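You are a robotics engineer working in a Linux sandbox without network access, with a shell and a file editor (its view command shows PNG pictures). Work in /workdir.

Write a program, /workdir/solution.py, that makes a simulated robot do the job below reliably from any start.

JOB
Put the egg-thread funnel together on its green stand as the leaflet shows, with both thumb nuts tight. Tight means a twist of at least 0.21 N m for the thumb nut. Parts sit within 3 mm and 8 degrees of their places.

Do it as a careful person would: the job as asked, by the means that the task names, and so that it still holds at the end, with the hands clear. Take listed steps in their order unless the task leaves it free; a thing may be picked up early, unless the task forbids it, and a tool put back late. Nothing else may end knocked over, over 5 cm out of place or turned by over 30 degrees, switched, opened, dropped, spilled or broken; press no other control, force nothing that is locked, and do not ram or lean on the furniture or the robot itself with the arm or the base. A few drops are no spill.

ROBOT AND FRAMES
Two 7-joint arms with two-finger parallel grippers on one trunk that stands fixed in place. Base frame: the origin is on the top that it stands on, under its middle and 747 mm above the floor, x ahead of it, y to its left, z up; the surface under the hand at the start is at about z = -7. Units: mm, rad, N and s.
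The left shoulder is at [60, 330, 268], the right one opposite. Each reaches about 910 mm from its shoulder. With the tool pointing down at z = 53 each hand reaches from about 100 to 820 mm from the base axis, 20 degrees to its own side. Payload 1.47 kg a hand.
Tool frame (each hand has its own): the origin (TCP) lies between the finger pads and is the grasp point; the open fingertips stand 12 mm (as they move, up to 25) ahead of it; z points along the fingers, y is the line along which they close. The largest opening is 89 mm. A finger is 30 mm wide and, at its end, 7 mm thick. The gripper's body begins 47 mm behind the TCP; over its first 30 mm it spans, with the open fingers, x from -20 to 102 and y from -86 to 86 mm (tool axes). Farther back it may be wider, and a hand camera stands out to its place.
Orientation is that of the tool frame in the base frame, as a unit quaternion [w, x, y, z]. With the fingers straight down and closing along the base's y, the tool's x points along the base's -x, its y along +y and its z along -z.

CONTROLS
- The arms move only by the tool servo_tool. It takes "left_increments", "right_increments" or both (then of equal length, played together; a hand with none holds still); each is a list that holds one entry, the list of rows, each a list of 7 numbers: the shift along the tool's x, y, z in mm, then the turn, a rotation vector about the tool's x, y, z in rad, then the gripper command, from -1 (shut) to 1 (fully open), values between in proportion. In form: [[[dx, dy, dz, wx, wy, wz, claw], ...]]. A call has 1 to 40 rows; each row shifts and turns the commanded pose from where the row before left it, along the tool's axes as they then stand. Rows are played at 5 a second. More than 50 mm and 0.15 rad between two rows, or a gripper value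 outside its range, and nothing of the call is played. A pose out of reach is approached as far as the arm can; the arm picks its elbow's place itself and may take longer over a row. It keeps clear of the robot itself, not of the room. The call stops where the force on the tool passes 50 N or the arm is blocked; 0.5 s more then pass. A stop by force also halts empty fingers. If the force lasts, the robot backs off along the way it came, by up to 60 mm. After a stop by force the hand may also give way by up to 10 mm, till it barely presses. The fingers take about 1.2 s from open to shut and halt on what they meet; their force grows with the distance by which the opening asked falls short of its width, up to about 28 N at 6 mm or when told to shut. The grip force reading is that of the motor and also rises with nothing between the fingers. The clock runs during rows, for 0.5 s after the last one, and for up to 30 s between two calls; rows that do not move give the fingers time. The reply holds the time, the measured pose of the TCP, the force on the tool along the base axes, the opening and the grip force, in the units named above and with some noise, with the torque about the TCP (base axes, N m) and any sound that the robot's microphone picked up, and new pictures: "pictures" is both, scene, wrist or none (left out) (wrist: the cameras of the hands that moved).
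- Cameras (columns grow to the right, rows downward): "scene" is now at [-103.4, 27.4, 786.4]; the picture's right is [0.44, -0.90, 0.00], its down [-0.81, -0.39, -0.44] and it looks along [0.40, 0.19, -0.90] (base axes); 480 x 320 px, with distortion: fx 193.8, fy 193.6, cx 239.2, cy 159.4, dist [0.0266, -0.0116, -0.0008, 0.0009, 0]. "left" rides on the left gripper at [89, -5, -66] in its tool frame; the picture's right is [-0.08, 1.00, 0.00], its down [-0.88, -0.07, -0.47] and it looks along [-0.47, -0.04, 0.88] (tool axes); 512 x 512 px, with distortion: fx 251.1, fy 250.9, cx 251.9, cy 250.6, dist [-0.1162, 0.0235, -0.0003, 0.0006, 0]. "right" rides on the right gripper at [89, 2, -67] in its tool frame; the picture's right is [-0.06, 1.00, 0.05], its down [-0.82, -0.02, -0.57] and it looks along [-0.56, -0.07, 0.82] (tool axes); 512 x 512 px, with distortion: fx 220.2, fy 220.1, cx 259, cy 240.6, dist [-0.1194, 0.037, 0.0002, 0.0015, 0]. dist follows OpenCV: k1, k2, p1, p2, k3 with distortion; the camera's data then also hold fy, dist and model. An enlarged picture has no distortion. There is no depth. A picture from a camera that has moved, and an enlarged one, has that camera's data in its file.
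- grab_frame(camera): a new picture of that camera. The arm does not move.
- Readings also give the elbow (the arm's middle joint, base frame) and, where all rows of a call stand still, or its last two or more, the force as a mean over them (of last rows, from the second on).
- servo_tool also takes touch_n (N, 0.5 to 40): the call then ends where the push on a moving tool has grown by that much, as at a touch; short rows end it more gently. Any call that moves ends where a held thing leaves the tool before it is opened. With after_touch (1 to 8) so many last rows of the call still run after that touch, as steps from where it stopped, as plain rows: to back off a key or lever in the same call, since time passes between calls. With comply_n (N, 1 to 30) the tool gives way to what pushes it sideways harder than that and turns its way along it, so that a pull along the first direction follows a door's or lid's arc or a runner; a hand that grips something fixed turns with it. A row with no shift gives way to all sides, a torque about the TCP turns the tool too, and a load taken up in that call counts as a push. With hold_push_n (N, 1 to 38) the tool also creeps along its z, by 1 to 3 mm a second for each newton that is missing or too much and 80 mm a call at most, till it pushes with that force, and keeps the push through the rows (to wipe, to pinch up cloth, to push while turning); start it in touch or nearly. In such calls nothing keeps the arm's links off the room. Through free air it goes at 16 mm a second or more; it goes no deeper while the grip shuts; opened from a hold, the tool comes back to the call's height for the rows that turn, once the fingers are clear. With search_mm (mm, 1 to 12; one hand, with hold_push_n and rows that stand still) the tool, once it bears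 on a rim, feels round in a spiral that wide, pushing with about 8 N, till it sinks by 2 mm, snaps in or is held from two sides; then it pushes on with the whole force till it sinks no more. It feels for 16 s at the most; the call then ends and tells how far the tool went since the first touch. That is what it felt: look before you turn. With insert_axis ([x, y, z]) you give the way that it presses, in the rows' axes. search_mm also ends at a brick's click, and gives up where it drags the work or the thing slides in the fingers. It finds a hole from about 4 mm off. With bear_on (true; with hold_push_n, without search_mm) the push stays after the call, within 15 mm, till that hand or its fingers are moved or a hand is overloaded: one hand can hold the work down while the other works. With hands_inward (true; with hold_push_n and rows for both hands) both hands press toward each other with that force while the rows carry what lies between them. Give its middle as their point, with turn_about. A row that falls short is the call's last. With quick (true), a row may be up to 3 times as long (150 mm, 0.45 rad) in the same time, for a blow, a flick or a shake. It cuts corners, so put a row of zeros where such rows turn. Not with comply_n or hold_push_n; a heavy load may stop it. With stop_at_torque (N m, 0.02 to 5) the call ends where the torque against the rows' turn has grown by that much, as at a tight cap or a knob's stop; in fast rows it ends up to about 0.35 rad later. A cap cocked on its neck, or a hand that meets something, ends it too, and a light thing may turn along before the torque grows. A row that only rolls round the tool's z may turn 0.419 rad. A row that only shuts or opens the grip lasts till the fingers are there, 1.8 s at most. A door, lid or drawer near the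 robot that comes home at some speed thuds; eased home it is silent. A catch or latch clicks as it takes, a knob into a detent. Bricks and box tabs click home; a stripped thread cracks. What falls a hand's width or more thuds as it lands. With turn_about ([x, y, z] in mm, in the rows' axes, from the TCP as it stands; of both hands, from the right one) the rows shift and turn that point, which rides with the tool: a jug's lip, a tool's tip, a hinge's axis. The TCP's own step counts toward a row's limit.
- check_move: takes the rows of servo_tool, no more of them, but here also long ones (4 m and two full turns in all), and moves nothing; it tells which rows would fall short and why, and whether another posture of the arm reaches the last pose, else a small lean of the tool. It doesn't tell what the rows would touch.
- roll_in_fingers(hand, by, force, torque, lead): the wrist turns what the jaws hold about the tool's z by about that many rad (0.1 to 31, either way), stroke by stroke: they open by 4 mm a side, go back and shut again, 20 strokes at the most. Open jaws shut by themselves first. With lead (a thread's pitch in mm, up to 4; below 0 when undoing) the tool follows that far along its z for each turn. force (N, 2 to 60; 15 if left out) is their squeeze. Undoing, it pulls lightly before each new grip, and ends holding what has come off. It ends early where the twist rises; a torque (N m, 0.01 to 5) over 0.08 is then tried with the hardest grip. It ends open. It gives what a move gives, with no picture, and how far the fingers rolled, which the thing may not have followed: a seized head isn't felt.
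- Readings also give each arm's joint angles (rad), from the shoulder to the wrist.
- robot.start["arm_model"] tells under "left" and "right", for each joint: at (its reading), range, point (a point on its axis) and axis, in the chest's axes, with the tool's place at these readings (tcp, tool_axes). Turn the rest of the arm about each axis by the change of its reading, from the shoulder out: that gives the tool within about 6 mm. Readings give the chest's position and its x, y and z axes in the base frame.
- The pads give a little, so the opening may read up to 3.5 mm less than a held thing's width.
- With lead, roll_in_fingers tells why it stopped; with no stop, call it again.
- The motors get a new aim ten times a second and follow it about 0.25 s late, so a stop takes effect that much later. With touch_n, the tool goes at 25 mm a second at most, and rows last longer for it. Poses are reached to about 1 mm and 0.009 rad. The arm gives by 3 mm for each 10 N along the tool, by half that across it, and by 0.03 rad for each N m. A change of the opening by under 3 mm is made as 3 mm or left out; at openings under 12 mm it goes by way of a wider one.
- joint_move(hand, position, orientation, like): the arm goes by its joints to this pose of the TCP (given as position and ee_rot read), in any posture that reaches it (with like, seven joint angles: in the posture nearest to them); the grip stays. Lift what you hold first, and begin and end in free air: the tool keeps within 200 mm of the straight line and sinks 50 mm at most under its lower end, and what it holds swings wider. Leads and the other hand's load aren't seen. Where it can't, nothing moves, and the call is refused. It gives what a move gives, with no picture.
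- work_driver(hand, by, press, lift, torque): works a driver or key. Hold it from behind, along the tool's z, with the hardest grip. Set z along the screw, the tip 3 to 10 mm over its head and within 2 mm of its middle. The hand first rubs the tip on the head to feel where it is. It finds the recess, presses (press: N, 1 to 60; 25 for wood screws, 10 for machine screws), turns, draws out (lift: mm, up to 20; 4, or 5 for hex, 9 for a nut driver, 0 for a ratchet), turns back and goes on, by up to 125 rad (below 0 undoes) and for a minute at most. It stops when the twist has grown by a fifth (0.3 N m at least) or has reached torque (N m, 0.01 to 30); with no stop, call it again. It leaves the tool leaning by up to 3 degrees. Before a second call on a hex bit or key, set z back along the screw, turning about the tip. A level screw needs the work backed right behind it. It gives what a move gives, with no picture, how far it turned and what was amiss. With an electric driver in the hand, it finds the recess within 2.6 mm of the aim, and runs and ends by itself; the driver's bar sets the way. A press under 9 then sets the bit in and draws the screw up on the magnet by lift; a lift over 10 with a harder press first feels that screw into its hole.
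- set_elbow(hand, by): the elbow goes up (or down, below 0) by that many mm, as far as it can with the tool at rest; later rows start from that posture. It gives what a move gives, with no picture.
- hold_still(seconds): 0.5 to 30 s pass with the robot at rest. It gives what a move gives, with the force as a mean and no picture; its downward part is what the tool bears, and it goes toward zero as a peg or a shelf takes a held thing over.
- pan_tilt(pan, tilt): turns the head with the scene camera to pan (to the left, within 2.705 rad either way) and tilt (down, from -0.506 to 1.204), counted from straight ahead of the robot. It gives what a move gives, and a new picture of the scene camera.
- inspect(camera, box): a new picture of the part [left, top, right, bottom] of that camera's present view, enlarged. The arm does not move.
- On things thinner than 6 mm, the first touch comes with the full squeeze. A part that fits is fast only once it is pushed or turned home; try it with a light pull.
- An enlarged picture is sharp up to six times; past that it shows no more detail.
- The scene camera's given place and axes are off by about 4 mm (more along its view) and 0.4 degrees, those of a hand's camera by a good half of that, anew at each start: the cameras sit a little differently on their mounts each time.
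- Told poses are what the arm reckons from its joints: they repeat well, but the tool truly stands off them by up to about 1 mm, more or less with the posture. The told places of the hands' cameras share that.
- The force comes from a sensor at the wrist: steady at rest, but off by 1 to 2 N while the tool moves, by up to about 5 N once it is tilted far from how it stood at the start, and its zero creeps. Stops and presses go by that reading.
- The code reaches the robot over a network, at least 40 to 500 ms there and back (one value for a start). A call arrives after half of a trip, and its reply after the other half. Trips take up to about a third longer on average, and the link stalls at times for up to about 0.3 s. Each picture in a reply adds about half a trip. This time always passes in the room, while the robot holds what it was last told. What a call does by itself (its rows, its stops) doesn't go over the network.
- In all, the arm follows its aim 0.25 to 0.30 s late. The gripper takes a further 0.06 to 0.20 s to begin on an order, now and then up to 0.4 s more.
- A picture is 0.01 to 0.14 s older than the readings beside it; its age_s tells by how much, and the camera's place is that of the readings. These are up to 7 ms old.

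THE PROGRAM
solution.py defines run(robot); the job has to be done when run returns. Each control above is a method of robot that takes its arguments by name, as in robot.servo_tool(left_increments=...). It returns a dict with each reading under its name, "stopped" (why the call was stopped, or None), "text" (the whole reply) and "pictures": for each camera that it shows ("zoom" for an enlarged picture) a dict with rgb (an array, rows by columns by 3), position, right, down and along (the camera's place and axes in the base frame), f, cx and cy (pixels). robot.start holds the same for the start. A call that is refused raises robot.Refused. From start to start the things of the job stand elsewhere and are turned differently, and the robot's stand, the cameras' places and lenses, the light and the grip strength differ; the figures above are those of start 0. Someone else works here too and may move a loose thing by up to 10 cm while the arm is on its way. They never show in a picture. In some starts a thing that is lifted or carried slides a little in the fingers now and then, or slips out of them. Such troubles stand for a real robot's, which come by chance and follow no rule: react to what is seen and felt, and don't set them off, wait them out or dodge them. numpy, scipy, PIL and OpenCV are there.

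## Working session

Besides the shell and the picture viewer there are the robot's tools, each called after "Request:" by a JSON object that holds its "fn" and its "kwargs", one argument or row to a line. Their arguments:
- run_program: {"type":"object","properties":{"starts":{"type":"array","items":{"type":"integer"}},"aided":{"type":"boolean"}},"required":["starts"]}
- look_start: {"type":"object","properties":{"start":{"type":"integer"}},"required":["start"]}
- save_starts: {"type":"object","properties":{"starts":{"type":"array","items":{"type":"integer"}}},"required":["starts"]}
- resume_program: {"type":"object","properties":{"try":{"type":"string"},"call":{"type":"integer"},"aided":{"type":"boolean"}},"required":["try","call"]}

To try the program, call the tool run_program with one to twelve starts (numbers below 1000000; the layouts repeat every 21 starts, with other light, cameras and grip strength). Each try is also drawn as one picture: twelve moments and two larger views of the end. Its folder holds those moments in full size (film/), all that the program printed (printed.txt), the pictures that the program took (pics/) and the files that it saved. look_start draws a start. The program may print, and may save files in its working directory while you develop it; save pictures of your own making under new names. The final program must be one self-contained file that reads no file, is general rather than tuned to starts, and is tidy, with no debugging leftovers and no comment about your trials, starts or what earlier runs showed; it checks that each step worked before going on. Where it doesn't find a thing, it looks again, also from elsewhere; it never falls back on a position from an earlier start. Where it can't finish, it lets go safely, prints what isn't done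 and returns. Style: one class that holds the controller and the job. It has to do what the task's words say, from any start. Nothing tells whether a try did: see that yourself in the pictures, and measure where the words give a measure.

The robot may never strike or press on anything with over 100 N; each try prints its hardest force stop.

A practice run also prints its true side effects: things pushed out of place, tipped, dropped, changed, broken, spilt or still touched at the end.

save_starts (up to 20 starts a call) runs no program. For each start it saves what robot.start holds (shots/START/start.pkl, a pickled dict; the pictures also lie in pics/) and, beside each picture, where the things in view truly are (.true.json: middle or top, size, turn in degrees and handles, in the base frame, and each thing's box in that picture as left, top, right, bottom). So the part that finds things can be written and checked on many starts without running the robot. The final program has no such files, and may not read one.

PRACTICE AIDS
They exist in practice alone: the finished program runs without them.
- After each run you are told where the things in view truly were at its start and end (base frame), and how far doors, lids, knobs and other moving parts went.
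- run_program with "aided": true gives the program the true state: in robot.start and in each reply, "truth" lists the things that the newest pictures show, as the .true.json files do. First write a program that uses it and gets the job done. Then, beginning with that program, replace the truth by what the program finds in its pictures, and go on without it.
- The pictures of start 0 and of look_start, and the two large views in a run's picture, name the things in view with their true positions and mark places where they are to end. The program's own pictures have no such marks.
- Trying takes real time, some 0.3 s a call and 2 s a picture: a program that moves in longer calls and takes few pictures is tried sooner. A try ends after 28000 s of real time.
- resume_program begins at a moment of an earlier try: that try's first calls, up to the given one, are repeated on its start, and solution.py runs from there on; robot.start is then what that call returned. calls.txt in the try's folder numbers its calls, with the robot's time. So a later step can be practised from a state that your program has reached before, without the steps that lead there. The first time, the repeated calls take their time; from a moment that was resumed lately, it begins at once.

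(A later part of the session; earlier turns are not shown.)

```bash
cd /workdir && cat src/c_things.py src/h_plan.py
```

```text
# The things: each has its origin in the middle of its underside and its length along x

Kind = namedtuple("Kind", "name shape colour grain rests grip", defaults=(None,))
Grip = namedtuple("Grip", "width heights depths yaws shifts pitches corners skews squeezed",
                  defaults=(2, (0, -10, 10, -25, 25), (0, 0.14, 0.3, 0.45, 0.6, -0.14, -0.3), (0,), (0,), 0))
Step = namedtuple("Step", "kind host seat entry drop")
Move = namedtuple("Move", "hand hold pose opening way joints cost")
HOVER, CLEAR, PATIENCE = 81, 30, 900
FEELING = (0, 0, 0), (1.5, 0, 0), (-1.5, 0, 0), (0, 1.5, 0), (0, -1.5, 0), (0, 0, 0.013), (0, 0, -0.013)
THREAD, THREAD_PITCH, STROKE = 8, 1.25, 2.6
SNUG, TIGHT, FIRM = 0.2, 0.27, 0.44  # N m
STUDS, SPOUT_HOLES = (-106, 106), (-46, -23, 0, 23, 46)
PINS = (55, 31), (55, -31), (-55, 31), (-55, -31), (79, 0), (-79, 0)


def strip(thickness):
    return [Band(244, 56, 15, 0, thickness)] + [disc(9, 0, thickness, x=x, hole=True) for x in STUDS]


def post(x):
    return [disc(32, 15, 18.5, x=x), disc(20, 18.5, 94, x=x), disc(20, 94, 95, x=x, flare=-1, drawn=""),
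            disc(8, 95, 116.8, x=x, drawn="s"), disc(8, 116.8, 118, x=x, flare=-1.2, drawn="1")]


def pin(x, y):
    return [disc(6, 15, 19, x=x, y=y, drawn="s"), disc(6, 19, 23, x=x, y=y, flare=-1.6, drawn="1")]


FLAT, HANGING, LYING, TOPPLING = shift((0, -4, -20, -29), 0, (0, 5.5, 1.7, 30.5)) @ turn(y=(0, 0.17, 1.385, 2.2))
TABLE = Kind("table", [Band(820, 1290, 0, -30, 0)], "table", 30, [FLAT])
LEAFLET = Kind("leaflet", [Band(420, 297, 0, -1, 0, drawn="1")]
               + [Band(420, 260 - depth, 0, -depth, -1, y=25 - depth / 2, drawn="") for depth in (45, 90, 135, 180)],
               "pale", 24, [shift(z=132.5) @ turn(x=1.103)])
STAND = Kind("stand", [Band(270, 110, 5, 4.5, 8.5), Band(266, 106, 4, 0, 15, drawn="")]
             + [band for x in STUDS for band in post(x)] + [band for place in PINS for band in pin(*place)],
             "green", 12, [FLAT])
RACK = Kind("spout rack", [Band(192, 52, 2, 0, 36)], "wood", 12, [FLAT, shift(z=26) @ turn(x=np.pi / 2)])
REST = Kind("plate rest", [Band(162, 140, 0, 0, 4, drawn="1")]
            + [Band(12, 140, 0, 4, 18, x=x, drawn="1") for x in (-75, 75)], "wood", 12, [FLAT])
PAN = Kind("drip pan", [Band(150, 54, 5, 0, 26), Band(145, 49, 0, 2.5, 26, hole=True, drawn="1")],
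           "pale", 9, [FLAT], Grip(54, (17,), (8, 2)))
PLATE = Kind("spout plate", strip(8) + [disc(9.4, 0, 8, x=x, hole=True) for x in SPOUT_HOLES],
             "pale", 9, [FLAT, shift(z=18)], Grip(56, (4,), (12, 7, 2.4)))
GASKET = Kind("gasket", strip(4) + [Band(120, 40, 0, 0, 4, hole=True)],
              "red", 9, [FLAT, shift(z=18)], Grip(56, (2,), (8, 4, 0.6), squeezed=45))
FUNNEL = Kind("funnel", strip(2) + [Band(125, 45, 3, 2, 60), Band(120, 40, 0, 0, 60, hole=True)],
              "copper", 9, [FLAT], Grip(45, (46,), (11, 0)))
SIEVE = Kind("sieve", [Band(117, 37, 3, 0, 25, drawn="0"), Band(130, 50, 5, 25, 36),
                       Band(114, 34, 0, 2, 36, hole=True, drawn="1")], "pale", 9, [FLAT], Grip(50, (30.5,), (7, 3)))
LID = Kind("lid", [Band(112, 32, 2, 0, 7, drawn=""), Band(130, 50, 5, 7, 10), disc(20, 10, 29, drawn="s"),
                   disc(20, 29, 32, flare=-3)], "copper", 9, [FLAT],
           Grip(20, (22,), (7, 3), 12, (0,), corners=(0, -7, 7)))
NUT = Kind("thumb nut", [disc(17.8, 0, 7, drawn="0s"), disc(8.3, 0, 5, hole=True, drawn="0"),
                         disc(29.8, 7, 18, drawn="01so"), disc(29.8, 18, 20, flare=-2, drawn="1o")],
           "black", 6, [FLAT, *shift((-10, -13, 0), 0, (7.2, 15, 20)) @ turn(y=(0.9, 1.5, np.pi))],
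           Grip(30, (14, 10), (8, 3), 16, (0,), np.arange(-13, 14) * 0.2, (0, -7, 7)))
SPOUT = Kind("spout", [disc(3.2, 0, 21, flare=2.8, drawn="0s"), disc(8.8, 21, 30, drawn="s"), disc(15.85, 30, 41),
                       disc(10.8, 32, 41, hole=True, drawn="1")],
             "brass", 4.5, [LYING, HANGING, TOPPLING, shift(z=41) @ turn(y=np.pi)],
             Grip(16, (35.5, 32), (3.7,), 8, (0,), np.arange(-19, 20) * 0.135, (0, -6, 6, -10.4, 10.4),
                  (0, 0.4, -0.4, 0.9, -0.9)))
INVENTORY = [LEAFLET, STAND, GASKET, FUNNEL, PLATE, RACK, REST, PAN, SIEVE, LID] + 2 * [NUT] + 5 * [SPOUT]

# The leaflet's steps: a part's seat on its host, how far above it the part enters, and from how high it may slide home
STEPS = ([Step(PAN, STAND, shift(z=15), 103, 2), Step(PLATE, STAND, shift(z=95), 23, 3)]
         + [Step(SPOUT, PLATE, shift(x, 0, -22), 30, 19) for x in SPOUT_HOLES]
         + [Step(GASKET, STAND, shift(z=103), 15, 17), Step(FUNNEL, STAND, shift(z=107), 11, 3)]
         + [Step(NUT, STAND, shift(x, 0, 110), THREAD, 10) for x in STUDS]
         + [Step(SIEVE, FUNNEL, shift(z=35), 25, 3), Step(LID, SIEVE, shift(z=29), 7, 2.5)])

# The least and the most brightness, warmth and greenness of each colour, counted from the table's
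COLOURS = {"table": ((-0.3, -0.05, -0.03), (0.3, 0.05, 0.03)), "green": ((-1.1, -0.2, 0.1), (0.0, 0.25, 0.4)),
           "pale": ((-0.7, 0.22, -0.13), (0.7, 0.52, 0.07)), "black": ((-2.5, 0.05, -0.13), (-0.85, 0.4, 0.02)),
           "wood": ((-0.9, 0.62, -0.12), (0.3, 1.3, 0.12)), "copper": ((-1.7, 0.7, -0.35), (-0.25, 2.2, 0.15)),
           "red": ((-1.0, 0.85, -1.2), (-0.2, 2.4, -0.18)), "brass": ((-1.8, 0.45, 0.0), (-0.1, 1.5, 0.3))}

MAST = [disc(107, -20, 2), disc(101, 0, 46), disc(90, 46, 64), disc(70, 64, 90), Band(203, 54, 5, 87, 107, x=-28),
        Band(80, 44, 20, 107, 900, x=-40)]
MAST_BALLS = np.array([(0, 0, 15, 58), (45, 0, 100, 38), (0, 0, 85, 42), (-60, 0, 100, 40)]
                      + [(-25, 0, z, 28) for z in range(130, 700, 35)], float)
ARM_FOOT = [Band(166, 136, 0, -20, 0, x=-6), disc(126, 0, 12), Band(50, 56, 0, 10, 55, x=-70)]
ARM_COLUMN = [disc(122, 0, 35), Band(182, 133, 66.5, 34, 96, x=-4.5), Band(150, 133, 62, 96, 175), disc(133, 175, 320)]
WALLS = [Band(3000, 1000, 0, -1000, 2000, y=1145), Band(1000, 3000, 0, -1000, 2000, x=930)]
GROUND = [Band(4000, 4000, 0, -1000, 0)]
TALLEST, WHOLE_TABLE = 275, (400, 635)


def make_thing(kind, pose):
    return SimpleNamespace(kind=kind, pose=pose, support=0.0, shown=0, seated=False, tries=0)


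def middle(thing):
    return placed(thing.pose, np.mean(bounds(thing.kind.shape), 0))[0]


def lowest(thing):
    return placed(thing.pose, skin(thing.kind.shape, 12))[:, 2].min()


def displacement(thing, pose):
    """How far the points of a thing are at most from where they would be in another pose."""
    return norm(placed(thing.pose - pose, skin(thing.kind.shape, 20))).max()


def is_round(kind):
    return kind is NUT or kind is SPOUT


def as_held(kind, opening):
    """A kind of part as it is between the fingers, which make a soft one narrower."""
    share = opening / kind.grip.width if kind.grip.squeezed else 1
    return kind._replace(shape=[band._replace(width=share * band.width, corner=share * band.corner)
                                for band in kind.shape])


def levelled(kind, pose):
    """A round thing's pose, rolled about its axis till its y is level."""
    if is_round(kind) and pose[2, 2] < 0.999:
        return pose @ turn(z=np.arctan2(-pose[2, 1], -pose[2, 0]))
    return pose


def tumbles(nut, ground):
    """Poses of a nut on each of its faces and turned every way, with its knob where it is and above the ground."""
    place = shift(*placed(nut.pose, 13 * UP)[0, :2], max(lowest(nut), ground))
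    return [pose for rest in NUT.rests
            for pose in place @ turn(z=np.linspace(0, 2 * np.pi, 12 if abs(rest[2, 2]) < 0.9 else 1, False)) @ rest]


def holds(grip):
    """Tool poses in a part's frame that grip it, and how much speaks against each."""
    x, z, yaw, pitch, corner, depth = grid(grip.shifts, grip.heights, np.linspace(0, 2 * np.pi, grip.yaws, False),
                                           grip.pitches, grip.corners, grip.depths)
    poses = shift(x, 0, z) @ turn(z=yaw) @ turn(x=np.pi) @ turn(y=pitch)
    costs = (np.abs(x) + np.abs(corner)) / 20 + np.abs(pitch) + (depth != grip.depths[0]) + 2 * (z != grip.heights[0])
    return poses @ shift(corner, 0, depth - fingertip(grip.width)), costs


def as_balls(kind):
    return np.pad(skin(kind.shape, 12), ((0, 0), (0, 1)))


    # Planning

    def columns(self):
        """The room round the arms' columns that the robot keeps the hands out of."""
        return [(ARM_COLUMN, shift(*arm.chain.shoulder[:2])) for arm in self.arms.values()]

    def misgivings(self, tools, *hands):
        """How often something has gone wrong for these hands at these tool poses; with another turn it counts less."""
        return sum((norm((tools - pose)[..., :3, 3]) < 30)
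                   * np.where(norm((tools - pose)[..., :3, :3]).max(-1) < 0.25, 1, 0.3)
                   for hand, pose in self.failures if hand in hands)

    def stance(self, hand, path, solids):
        """The easiest clear postures along a straight path of tool poses and their cost, or None."""
        chain = self.arms[hand].chain
        joints = postures(chain, path[0])
        joints = joints[np.argsort(strain(chain, joints))[:60]]
        if not len(joints):
            return None
        room = palm_balls(60)[6:], solids, self.arms[other_hand(hand)].park_balls[0, :8]
        gaps = self.gaps(hand, joints, *room)
        costs = strain(chain, joints) + 15 / np.maximum(gaps, 1)
        handicap = max(norm(path[0, :2, 3] - chain.shoulder[:2]) - 420, 0) / 100
        handicap += 2 * self.misgivings(path[0], hand) ** 2
        for first in joints[np.argsort(costs + 1000 * (gaps < 6))[:min(np.sum(gaps >= 6), 9):3]]:
            way = [first]
            for pose in path[1:]:
                way.append(nearest(chain, pose, way[-1]) if way[-1] is not None else None)
            if way[-1] is not None and np.abs(np.diff(way, axis=0)).max() < 0.5:
                way = np.array(way)
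                gap = min(self.gaps(hand, way, *room).min(), self.park_gaps(hand, way).max() - 14)
                if gap >= 6:
                    return way, strain(chain, way).max() + 15 / gap + handicap + 3 * max(1.1 - way[:, 3].min(), 0)
        return None

    def grips(self, thing, skew):
        """Cost, tool pose and opening of each grip that has room at a thing, with the hand turned askew to it."""
        grip, near = thing.kind.grip, self.solids(thing) + self.columns()
        poses, costs = holds(grip)
        point = placed(thing.pose, grip.heights[0] * UP)[0]
        tools = shift(*point) @ turn(z=skew) @ shift(*-point) @ thing.pose @ poses
        fits = clearance(carried(poses, finger_balls(grip.width + 1)), [(thing.kind.shape, FLAT)]) > -0.5
        fits &= (tools[:, 2, 2] < -0.35) & (np.abs(tools[:, 2, 1]) < 0.3)
        if not fits.any():
            return []
        choices, tools, costs = [], tools[fits], (costs + 2 * self.misgivings(tools, *HANDS))[fits] + 6 * abs(skew)
        for play, cost in ((16, 0), (8, 1.5), (28, 1.5), (44, 2))[:4 if skew else 2]:
            balls = carried(tools, gripping_balls(grip.width + play, grip.width))
            fingers = carried(tools, finger_balls(grip.width + play))
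            clear = (clearance(balls, near) > 1.2) & (clearance(fingers, [(thing.kind.shape, thing.pose)]) > 2.5)
            total = costs + cost + 5 / np.maximum(clearance(balls, near[:2] + near[3:]), 1)
            choices += [(total[i], tools[i], grip.width + play) for i in np.flatnonzero(clear)]
        return sorted(choices, key=lambda choice: choice[0])

    def grasps(self, thing):
        """Ways to pick a thing up, roughly the best first. What it seems to cut into must have been pushed aside."""
        solids = self.solids(thing)
        around = [solid for solid in solids if clearance(carried(thing.pose, as_balls(thing.kind)), [solid]) > -3]
        for cost, tool, opening in (choice for skew in thing.kind.grip.skews for choice in self.grips(thing, skew)):
            hold, balls = inverse(thing.pose) @ tool, gripping_balls(opening, thing.kind.grip.width)
            load = carried(inverse(hold), as_balls(thing.kind))
            for way in HOVER * unit(np.array([UP, UP - tool[:3, 2], -tool[:3, 2]])):
                path = shift(*np.outer(way, np.linspace(0, 1, 10))) @ tool
                if (clearance(carried(path[1:], balls), solids + self.columns()).min() > 2
                        and clearance(carried(path[1:], load), around).min() > -1.5):
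                    for hand in HANDS:
                        found = self.stance(hand, path[::3], solids)
                        if found:
                            yield Move(hand, hold, thing.pose, opening, way, found[0], cost + found[1])
                    break

    def stroke(self, hand, joints, way=1):
        """How far an arm can roll its hand from a posture, to turn a nut down (1) or up (-1), with room to spare."""
        chain, angles, palm = self.arms[hand].chain, np.arange(-0.2, STROKE + 0.25, 0.1), palm_balls(46)
        rolled = joints + np.outer(way * chain.side * angles, np.eye(7)[6])
        free = self.gaps(hand, rolled, palm, self.solids(), MAST_BALLS) > 6
        free &= clearance(carried(forward(chain, rolled)[3], palm), self.columns()) > 4
        free &= np.abs(rolled[:, 6]) < chain.limits[6, 1] - 0.3
        return max(angles[np.cumprod(free[1:]).sum() * free[0]] - 0.2, 0.4)

    def placing(self, thing, hand, hold, seats, entry, drop):
        """The best way to bring a thing that is held like this down to one of these seats, or None."""
        grip, solids = thing.kind.grip, self.solids(thing)
        opening = grip.width + (6 if thing.kind is SPOUT else 14)
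        balls, near = gripping_balls(opening, grip.squeezed or grip.width), solids + self.columns()
        rises, best = np.arange(0, drop + 0.1, 1.5), None
        for seat in seats:
            clear = clearance(carried(shift(z=rises) @ seat @ hold, balls), near) > 0.7
            rise = rises[np.argmax(clear)]
            path = shift(z=np.linspace(rise, entry + CLEAR, 7)) @ seat @ hold
            if clear.any() and clearance(carried(path, balls), near).min() > 0.5:
                found = self.stance(hand, path[::3], solids)
                cost = found and found[1] + rise / 6 + 0.1 * found[0][0, 6] ** 2
                if found and entry and thing.kind is NUT:
                    cost += 3 * (STROKE - self.stroke(hand, found[0][0]))
                if found and (best is None or cost < best.cost):
                    best = Move(hand, hold, seat, opening, rise * UP, found[0], cost)
        return best

    def seating(self, thing, hand, hold, step):
        """The best way to seat a part that is held like this, or None. A nut must lie on the tool's axis."""
        if step.kind is NUT and (hold[2, 2] > -0.995 or norm(hold[:2, 3]) > 3):
            return None
        yaws = np.linspace(0, 2 * np.pi, 16 if is_round(step.kind) else 2, False)
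        seats = self.of_kind(step.host)[0].pose @ step.seat @ turn(z=yaws)
        return self.placing(thing, hand, hold, seats, step.entry, step.drop)

    def direct_grasp(self, thing, step, choices=4):
        """The best way to pick a part up from which it can go straight to its seat, or None."""
        plans = []
        for grasp in islice(self.grasps(thing), 60):
            seating = self.seating(thing, grasp.hand, grasp.hold, step)
            if seating:
                plans.append(grasp._replace(cost=grasp.cost + seating.cost))
            if len(plans) == choices:
                break
        return min(plans, key=lambda plan: plan.cost, default=None)

    def over_table(self, points):
        return np.all(np.abs(local(self.table, points)[..., :2]) < WHOLE_TABLE, -1)

    def free_spots(self, *but):
        """Poses on the table that are far from everything and easy to reach, the best first."""
        x, y = grid(np.arange(-360, 361, 30), np.arange(-570, 571, 30))
        spots = self.table @ shift(x, y)
        room = clearance(carried(spots, np.array([(0, 0, 10, 0)])), self.solids(*but)[:2] + self.screens(*but), 130)
        reach = np.array([norm((spots[:, :3, 3] - arm.chain.shoulder)[:, :2]) for arm in self.arms.values()])
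        merit = room - 0.5 * np.abs(reach.min(0) - 370) - 0.2 * np.maximum(reach.max(0) - 650, 0)
        chosen = []
        for i in np.argsort(-merit)[:300]:
            if room[i] > 45 and all(norm((spots[i] - spot)[:3, 3]) > 100 for spot in chosen):
                chosen.append(spots[i])
        return chosen[:9]

    def laying_down(self, thing, hand, hold, step=None):
        """A way to lay a held thing on the table, or None.

        With a step it has to allow a new grip that serves the step; without one, the thing may lie on another face.
        """
        solids, held_at, drop, best = self.solids(thing), thing.pose, 4 if is_round(thing.kind) else 11, None
        for tried, (rest, spot) in enumerate(product(thing.kind.rests[:1 if step else 3], self.free_spots(thing))):
            rolls = turn(z=np.linspace(0, 2 * np.pi, 8 if rest[2, 2] < 0.9 else 1, False))
            poses = spot @ turn(z=np.linspace(0, 2 * np.pi, 8, False)) @ rest
            rims = carried(poses, as_balls(thing.kind))
            poses = poses[(clearance(rims, solids[:2] + solids[3:]) > 20) & self.over_table(rims[..., :3]).all(1)]
            moves = filter(None, (self.placing(thing, hand, hold, pose @ rolls, 0, drop) for pose in poses))
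            for move in sorted(moves, key=lambda move: move.cost)[:4]:
                thing.pose = levelled(thing.kind, move.pose)
                grasp = self.direct_grasp(thing, step, 2) if step else move
                thing.pose = held_at
                if grasp and (best is None or move.cost + grasp.cost < best.cost):
                    best = move._replace(cost=move.cost + grasp.cost)
            if best and (best.cost < 9 or tried >= 4):
                break
        return best

    def plan_grasp(self, thing, step):
        """A way to pick a part up, for its seat if that is easy enough and else for laying it down anew, or None."""
        grasp = self.direct_grasp(thing, step)
        if grasp is None or grasp.cost > 10:
            others = sorted(islice(self.grasps(thing), 8), key=lambda move: move.cost)
            for purpose, other in product((step,) if grasp else (step, None), others):
                worth_it = grasp is None or other.cost < grasp.cost - 7
                if worth_it and self.laying_down(thing, other.hand, other.hold, purpose):
                    return other
        return grasp

    def prods(self, thing, opening, count=4000):
        """Those of so many random tool poses in which a fingertip would cut into a thing but nothing else."""
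        yaw, pitch, roll = (self.random.uniform(*span, count) for span in ((0, 2 * np.pi), (-0.3, 1.3), (-0.6, 0.6)))
        tools = turn(z=yaw) @ turn(x=np.pi + roll) @ turn(y=pitch)
        corners = placed(tools, np.array(grid((-15, 15), (-opening / 2 - 4, opening / 2 + 4), fingertip(opening))).T)
        spots = self.random.normal(self.random.choice(placed(thing.pose, skin(thing.kind.shape, 12)), count), 5)
        spots[:, 2] = lowest(thing) + 2 + self.random.exponential(3, count)
        tools = shift(*(spots - corners[np.arange(count), corners[..., 2].argmin(1)]).T) @ tools
        tools = tools[clearance(carried(tools, finger_balls(opening)), [(thing.kind.shape, thing.pose)], 0.0) < -3]
        return tools[clearance(carried(tools, hand_balls(opening)), self.solids(thing) + self.columns(), 2.0) > 1]

    def pushes(self, thing, opening):
        """Tool poses beside a thing with level shifts that push it, first in the directions with the most room."""
        near, own, balls = self.solids(thing) + self.columns(), [(thing.kind.shape, thing.pose)], hand_balls(opening)
        rims = carried(shift(z=3) @ thing.pose, as_balls(thing.kind))
        prods = np.concatenate([self.prods(thing, opening)[:200] for _ in range(15)])
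        aheads = turn(z=self.random.uniform(0, 1) + np.linspace(0, 2 * np.pi, 40, False))[:, :3, 0]
        aheads = aheads[self.over_table(middle(thing) + 130 * aheads)]
        tracks = shift(*(aheads.T[..., None] * np.arange(0, 250, 7)))
        rooms = clearance(carried(tracks, rims), near[:2] + near[3:])
        prospects = np.max(rooms + 6 * np.minimum.accumulate(rooms, 1) - np.arange(tracks.shape[1]), 1)
        for track in tracks[np.argsort(-prospects)[:8 + thing.tries], :11]:
            tools = np.concatenate([inverse(back) @ prods for back in track[1:4]])
            tools = tools[clearance(carried(tools, finger_balls(opening)), own, 3.0) > 1.5]
            for tool in tools[clearance(carried(tools, balls), near, 2.0) > 1][:30]:
                steps = np.cumprod(clearance(carried(track @ tool, balls), near, 2.0) > 1).sum()
                if steps > 4:
                    yield tool, track[steps - 1]

    def plan_push(self, thing, opening):
        """A way to reach in beside a thing that has no room for a grip, and the shift that pushes it out."""
        for tool, push in self.pushes(thing, opening):
            way = -HOVER * tool[:3, 2]
            path = shift(*np.outer(way, np.linspace(0, 1, 10))) @ tool
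            if clearance(carried(path, hand_balls(opening)), self.solids() + self.columns()).min() > 1:
                for hand in HANDS:
                    found = self.stance(hand, np.array([push @ tool, *path[::3]]), self.solids(thing))
                    if found and found[1] < 8:
                        return Move(hand, inverse(thing.pose) @ tool, thing.pose, opening, way, *found), push
        raise RuntimeError(f"no grip for the {thing.kind.name}")
```

```bash
cd /workdir && cat src/i_work.py src/z_run.py; cat dev/mkres.py
```

```text
    # Measuring at close range

    def can_slide(self, hand, goal):
        """Whether a straight way to the goal is clear for the arm, the hand and its load."""
        arm, way = self.arms[hand], [self.joints(hand)]
        for pose in shift(*np.outer((arm.aim - goal)[:3, 3], np.linspace(0.75, 0, 4))) @ goal:
            way.append(nearest(arm.chain, pose, way[-1]))
            if way[-1] is None or np.abs(way[-1] - way[-2]).max() > 0.5:
                return False
        solids = self.solids()
        gaps = self.gaps(hand, np.array(way[1:]), self.tool_balls(hand), solids, self.body(other_hand(hand)))
        return gaps.min() > 5 and clearance(carried(goal[None], self.tool_balls(hand)), self.columns())[0] > 5

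    def side_views(self, hand, aside, thing=None):
        """Views from both sides of where the hand is, of one thing if that is given."""
        centre, views = self.arms[hand].aim, []
        across = unit(centre[:3, 1] * (1, 1, 0))
        for side in (aside, -aside):
            for goal in shift(*side * across[:2], np.array([0, 40])) @ centre:
                if self.can_slide(hand, goal):
                    self.slide(hand, goal, 25)
                    views.append(self.look(hand, thing))
                    self.slide(hand, centre, 25)
                    break
        return views or [self.look(hand, thing)]

    def lose(self, thing, trouble):
        """Notes that a thing has to be looked for."""
        self.things = [other for other in self.things if other is not thing]
        self.lost.append(thing)
        raise RuntimeError(f"the {thing.kind.name} {trouble}")

    def on_stud(self, thing):
        return thing.kind is NUT and thing.pose[2, 2] > 0.95 and thing.pose[2, 3] - self.table[2, 3] > 100

    def sight(self, hand, thing):
        """Measures where a loose thing lies, if it shows. Tells whether that is about where it was thought to be."""
        kind, centre, before = thing.kind, shift(*middle(thing)), thing.pose
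        steady = before[2, 2] > 0.999 or (before[2, 2] < 0.5 and kind is SPOUT)
        slack = LEVEL if self.on_stud(thing) else RESTING if steady else TIPPING
        x, y, yaw = grid((0, -1, 1), (0, -1, 1), (0, -0.25, 0.25) if before[2, 2] < 0.5 else 0)
        starts = shift(x * kind.grain, y * kind.grain) @ centre @ turn(z=yaw) @ inverse(centre) @ before
        scene = [self.look(hand, thing)], self.screens(thing)
        seen = best_fit(kind, starts, *scene, slack)
        if kind is NUT and not self.on_stud(thing):
            tumbled = best_fit(kind, tumbles(seen, self.table[2, 3]), *scene, TIPPING, enough=1)
            seen = tumbled if tumbled.support > 0.55 and evidence(tumbled) > 1.4 * evidence(seen) else seen
        if seen.shown >= 12:
            if seen.support < 0.38:
                self.lose(thing, "isn't where it was")
            thing.pose = seen.pose
        return displacement(thing, before) < 7

    def check_hold(self, hand):
        """Makes sure that the load is still between the fingers. A soft one shows only in the grip's force."""
        arm = self.arms[hand]
        thing, grip = arm.load, arm.load.kind.grip
        thing.pose = self.tool(hand) @ arm.grip
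        fitting = (grip.squeezed or grip.width) - 3.5 < self.opening(hand) < grip.width + 4
        if not fitting or self.readings[hand + "_finger_force"] < 1:
            arm.load = None
            self.set_opening(hand, grip.width + 8)
            self.lose(thing, "isn't in the fingers")

    def sight_load(self, hand):
        """Measures how the load sits in the fingers, where it may have slid."""
        self.check_hold(hand)
        arm, view = self.arms[hand], self.look(hand, self.arms[hand].load)
        kind, tool, view.loads = as_held(arm.load.kind, self.opening(hand)), self.tool(hand), []
        x, z, pitch = grid((0, -0.8, 0.8), (0, 0.8, 1.6), (0, -0.2, 0.2))
        pivot = tool @ shift(z=fingertip(self.opening(hand)) - 5)
        starts = pivot @ shift(x * kind.grain, 0, z * kind.grain) @ turn(y=pitch) @ inverse(pivot) @ tool @ arm.grip
        seen = best_fit(kind, starts, [view], [], HELD, tool[:3, :3])
        if seen.support < 0.5:
            arm.chances = 0
            raise RuntimeError(f"the {kind.name} doesn't show well in the fingers")
        change, arm.grip = inverse(arm.grip) @ inverse(tool) @ seen.pose, inverse(tool) @ seen.pose
        if norm(change[:3, 3]) > 3.5 or norm(turn_vector(change)) > 0.07:
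            raise RuntimeError(f"the {kind.name} has slid in the fingers")

    def sight_host(self, host, views):
        """Measures where a part of the assembly is, and with it the whole. Tells whether it was there."""
        seen = make_thing(host.kind, host.pose)
        fit([seen], views, self.screens(host), STANDING, (3, 1.5, 0.8, 0.4))
        there = seen.support > 0.27
        if there:
            self.move_assembly(host, seen.pose)
        return there

    def is_home(self, thing, step):
        """Whether a part is where a step puts it. It can't be too deep, so more is forgiven that way."""
        pose = inverse(self.of_kind(step.host)[0].pose @ step.seat) @ thing.pose
        error = middle(make_thing(thing.kind, pose - FLAT))
        aligned = pose[2, 2] > 0.99 and (is_round(thing.kind) or abs(pose[0, 0]) > 0.999)
        return aligned and norm(error[:2]) < 3.3 and -7 < error[2] < 3.3

    def check_seat(self, hand, thing, step):
        """Makes sure that a part sits in its place, if need be by a second look from both sides."""
        host, results = self.of_kind(step.host)[0], []
        on_host = inverse(host.pose) @ thing.pose
        self.sight_host(host, [self.look(hand)])
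        thing.pose = host.pose @ on_host
        for again in (False, True):
            views = self.side_views(hand, 40, thing) if again else [self.look(hand, thing)]
            seen = best_fit(thing.kind, shift(z=np.array([0, 4, 8])) @ thing.pose, views, self.screens(thing), SEATED)
            results += [seen] if seen.support > 0.45 else []
            if results and self.is_home(results[-1], step):
                thing.seated = True
                return
        if not results:
            self.lose(thing, "isn't on its seat")
        thing.pose = results[-1].pose
        raise RuntimeError(f"the {thing.kind.name} doesn't sit right")

    # Handling

    def go_to(self, move):
        """Makes room for an arm's work and takes the arm to where that begins."""
        self.attempt = move.hand, move.pose @ move.hold
        self.park(other_hand(move.hand), self.park_gaps(move.hand, move.joints))
        self.travel(move.hand, move.joints[-1])

    def reach_in(self, hand, tool, thing):
        """Takes a hand gently over the last stretch to a thing."""
        if not self.slide(hand, tool, 4, touch_n=4) and norm((self.tool(hand) - tool)[:3, 3]) > 2.5:
            raise RuntimeError(f"the fingers met something at the {thing.kind.name}")

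    def let_go(self, hand, opening):
        arm = self.arms[hand]
        if arm.load:
            arm.load.pose, arm.load = self.tool(hand) @ arm.grip, None
        self.set_opening(hand, opening)

    def withdraw(self, hand):
        """Takes a hand back out of where it has reached in. If something holds it back, it lets go of that."""
        arm = self.arms[hand]
        way_out, arm.way_out = arm.way_out, None
        if way_out is not None and not self.slide(hand, way_out, 5, touch_n=12):
            self.let_go(hand, self.opening(hand) + 8)
            arm.way_out = way_out
            raise RuntimeError(f"the {hand} hand was held back")

    def pick(self, thing, grasp):
        """Picks a thing up after a look from afar and one from close by, unless it has moved."""
        hand, arm = grasp.hand, self.arms[grasp.hand]
        self.set_opening(hand, grasp.opening)
        self.go_to(grasp)
        arm.way_out = arm.aim
        if not self.sight(hand, thing):
            return
        self.slide(hand, shift(*0.3 * grasp.way) @ thing.pose @ grasp.hold)
        self.sight(hand, thing)
        tool = thing.pose @ grasp.hold
        self.slide(hand, shift(*0.25 * grasp.way) @ tool)
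        self.reach_in(hand, tool, thing)
        grip = inverse(self.tool(hand)) @ thing.pose
        grip[1, 3] = inverse(grasp.hold)[1, 3]
        if self.on_stud(thing):
            self.unscrew(hand)
        self.set_opening(hand, thing.kind.grip.squeezed)
        arm.load, arm.grip, arm.chances, arm.way_out = thing, grip, 4, shift(*grasp.way) @ arm.aim
        self.check_hold(hand)
        self.withdraw(hand)
        self.check_hold(hand)
        if not is_round(thing.kind):
            self.sight_load(hand)

    def push(self, thing, move, push):
        """Pushes a thing along gently with the fingertips, unless it has moved. It then has to be looked for."""
        hand, arm = move.hand, self.arms[move.hand]
        self.set_opening(hand, move.opening)
        self.go_to(move)
        arm.way_out = arm.aim
        if self.sight(hand, thing):
            tool = thing.pose @ move.hold
            self.slide(hand, shift(*0.3 * move.way) @ tool)
            self.reach_in(hand, tool, thing)
            self.slide(hand, push @ arm.aim, 4, touch_n=4)
            self.slide(hand, shift(z=1.5) @ tool, 8, touch_n=4)
            self.lose(thing, "was pushed out to make room for a grip")

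    def lay_down(self, hand, step=None):
        """Lays the load on the table, if possible so that a new grip serves the step."""
        arm = self.arms[hand]
        thing, hold = arm.load, inverse(arm.grip)
        move = self.laying_down(thing, hand, hold, step) or self.laying_down(thing, hand, hold)
        if not move:
            arm.chances = 1
            raise RuntimeError(f"no place to lay the {thing.kind.name} down")
        self.go_to(move)
        self.check_hold(hand)
        arm.way_out = shift(z=40) @ arm.aim
        if self.slide(hand, shift(z=12) @ move.pose @ hold, touch_n=5):
            self.slide(hand, shift(z=-2) @ move.pose @ hold, 2, touch_n=2)
        self.let_go(hand, move.opening)
        self.settle(thing)
        self.withdraw(hand)

    def comes_off(self, hand):
        """Whether the nut in the fingers follows a light pull."""
        return self.slide(hand, shift(z=6) @ self.arms[hand].aim, 1, touch_n=7)

    def start_thread(self, hand):
        """Gives the nut in the fingers a first stroke. If it has taken the thread, centres the open hand round it."""
        self.check_hold(hand)
        arm, start = self.arms[hand], self.arms[hand].aim
        turned = start @ arm.grip @ turn(z=-self.stroke(hand, self.joints(hand)))
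        self.slide(hand, shift(z=-1) @ turned @ inverse(arm.grip), slack=8, stop_at_torque=SNUG)
        if self.comes_off(hand):
            raise RuntimeError("the thumb nut didn't take the thread")
        centre = (self.tool(hand) @ arm.grip)[:3, 3] + (fingertip(NUT.grip.width) + 7) * UP
        self.let_go(hand, NUT.grip.width + 10)
        self.slide(hand, shift(*centre) @ turn(z=np.arctan2(start[1, 0], start[0, 0])) @ turn(x=np.pi))

    def strokes(self, hand, way):
        """Grips a nut anew for each tool pose that it gives: the end of a stroke down (1) or up (-1) the thread.

        The hand keeps to where the stud draws it.
        """
        start, stroke = self.arms[hand].aim.copy(), self.stroke(hand, self.joints(hand), way)
        lead = THREAD_PITCH * stroke / (2 * np.pi)
        for travel in np.arange(lead, THREAD + 5, lead):
            self.set_opening(hand, 0)
            if self.opening(hand) < NUT.grip.width - 4:
                return
            advance, gripped = shift(z=-way * min(travel, THREAD)), self.tool(hand)
            yield advance @ start @ turn(z=way * stroke)
            start[:2, 3] = (gripped + self.tool(hand))[:2, 3] / 2
            self.set_opening(hand, NUT.grip.width + 10)
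            self.slide(hand, advance @ start)

    def tighten(self, hand):
        """Turns a snug nut on in small steps till it is firm or has long slipped in the fingers. Returns the twist."""
        torques = [0.0]
        while len(torques) < 21 and sum(torques[-3:]) / 3 < FIRM:
            self.slide(hand, self.arms[hand].aim @ turn(z=0.04))
            torques.append(self.readings[hand + "_wrist_torque"][2])
        return np.convolve(torques, np.ones(3) / 3).max()

    def screw_on(self, hand):
        """Turns the nut in the fingers down its stud. Tells whether it got tight, and not too soon."""
        self.start_thread(hand)
        top, snug = self.tool(hand)[2, 3], False
        for goal in self.strokes(hand, 1):
            if snug and self.tighten(hand) > TIGHT:
                return top - goal[2, 3] > THREAD / 2
            snug = not self.slide(hand, goal, slack=8, stop_at_torque=SNUG)
        return False

    def unscrew(self, hand):
        """Turns a nut up its stud till it follows a light pull."""
        for goal in self.strokes(hand, -1):
            self.slide(hand, goal, slack=8)
            if self.comes_off(hand):
                return

    def lower(self, move, step, seat):
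        """Lowers the load to its seat, and tries a little to each side where it catches on the way."""
        hand, hold, height = move.hand, inverse(self.arms[move.hand].grip), step.entry
        for x, y, yaw in FEELING:
            tool = seat @ shift(x, y) @ turn(z=yaw) @ hold
            if self.slide(hand, shift(z=height + 6) @ tool, 5, touch_n=6):
                self.slide(hand, shift(z=move.way[2] or -1.5) @ tool, 2.5, touch_n=3)
            height = (self.tool(hand) - tool)[2, 3]
            if height < step.drop + 1:
                return
        raise RuntimeError(f"the {step.kind.name} stopped {height:.0f} mm above its seat")

    def seat(self, move, step):
        """Brings the load over its seat, measures both, lowers it and checks how it sits."""
        hand, arm = move.hand, self.arms[move.hand]
        thing, host = arm.load, self.of_kind(step.host)[0]
        on_host = inverse(host.pose) @ move.pose
        self.go_to(move)
        if not self.sight_host(host, self.side_views(hand, 30 if is_round(thing.kind) else 70)):
            self.sight_load(hand)
            self.check_stand()
            self.go_to(move)
        self.sight_load(hand)
        seat = host.pose @ on_host
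        arm.way_out = shift(z=step.entry + CLEAR) @ seat @ inverse(arm.grip)
        self.lower(move, step, seat)
        fast = step.kind is not NUT or self.screw_on(hand)
        self.let_go(hand, move.opening)
        thing.pose, arm.way_out = seat if fast else thing.pose, shift(z=60) @ arm.aim
        self.withdraw(hand)
        if not fast:
            raise RuntimeError(f"the {thing.kind.name} didn't get tight")
        self.check_seat(hand, thing, step)

    # The job

    def recover(self):
        """Gets the hands out of where they were and finds again what has been lost."""
        for hand, arm in self.arms.items():
            if arm.load:
                self.check_hold(hand)
            self.withdraw(hand)
        while self.lost:
            self.find_again(self.lost[-1].kind, self.lost[-1].pose)
            self.lost.pop()

    def do_step(self, step):
        """Takes a step further from whatever state it is in. Tells whether it is done."""
        self.recover()
        for hand, arm in self.arms.items():
            if arm.load:
                move = arm.chances and self.seating(arm.load, hand, inverse(arm.grip), step)
                if move:
                    arm.chances -= 1
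                    self.seat(move, step)
                    return True
                self.lay_down(hand, step)
        if self.missing(step.host) or all(thing.seated for thing in self.of_kind(step.kind)):
            self.find_again(step.host if self.missing(step.host) else step.kind)
            return False
        loose = [thing for thing in self.of_kind(step.kind) if not thing.seated]
        for thing in loose:
            if step.kind is not NUT and self.is_home(thing, step):
                thing.seated = True
                return True
        seat = self.of_kind(step.host)[0].pose @ step.seat
        thing = min(loose, key=lambda thing: (norm((thing.pose - seat)[:3, 3]) > 40, thing.tries))
        thing.tries += 1
        grasp = self.plan_grasp(thing, step)
        if grasp:
            self.pick(thing, grasp)
        elif thing.tries > 1:
            self.push(thing, *self.plan_push(thing, 70 * (thing.tries % 2)))
        return False

    def persist(self, work, *arguments, rounds):
        """Repeats a piece of work till it tells that it is done, or for too long. Tells whether it was done."""
        deadline = self.readings["clock"] + PATIENCE
        for _ in range(rounds):
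            self.attempt = None
            try:
                if self.readings["clock"] < deadline and work(*arguments):
                    return True
            except (RuntimeError, self.robot.Refused) as trouble:
                print(f"Trying again: {trouble}.")
                self.failures += [] if self.attempt is None else [self.attempt]
        return False

    def leave(self, hand):
        """Puts down what a hand may still hold and takes it clear of the work."""
        self.withdraw(hand)
        if self.arms[hand].load:
            self.lay_down(hand)
        self.park(hand)
        return True

    def assemble(self):
        """Does the leaflet's steps in their order, and says what is left if one of them fails."""
        steps = list(STEPS)
        if self.persist(self.take_stock, rounds=3):
            while steps and self.persist(self.do_step, steps[0], rounds=40):
                steps.pop(0)
            for hand in sorted(HANDS, key=lambda hand: self.tool(hand)[2, 3]):
                self.persist(self.leave, hand, rounds=3)
        print("Not done: " + ", ".join(step.kind.name for step in steps) if steps else "The funnel is together.")


def run(robot):
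    FunnelAssembler(robot).assemble()
# usage: mkres.py run n [steps | code.py]  -> solution.py that resumes from the state logged at call n
import sys,pickle,base64,glob,os,numpy as np
run,n=sys.argv[1],int(sys.argv[2]); D=pickle.load(open(f'/workdir/runs/{run}/dbg.pkl','rb'))
keys=[k for k in D['states'] if k[0]==n]; key=([k for k in keys if k[1]=='do_step'] or keys)[0]; print(key)
S=dict(D['states'][key]); S.pop('truth'); R=dict(n=n,state=S,start=D['start'])
if len(sys.argv)>3:
    if sys.argv[3].isdigit(): R['steps']=int(sys.argv[3])
    else: R['code']=open(sys.argv[3]).read()
open('/tmp/res.py','w').write('\n\nimport pickle,base64\nRESUME=pickle.loads(base64.b64decode(%r))\nfor _p in RESUME["start"]["pictures"].values(): _p["rgb"]=np.zeros(_p["rgb"],np.uint8)\n'%base64.b64encode(pickle.dumps(R)))
os.system('python /workdir/src/build.py /tmp/res.py /workdir/dev/dbg.py')
```

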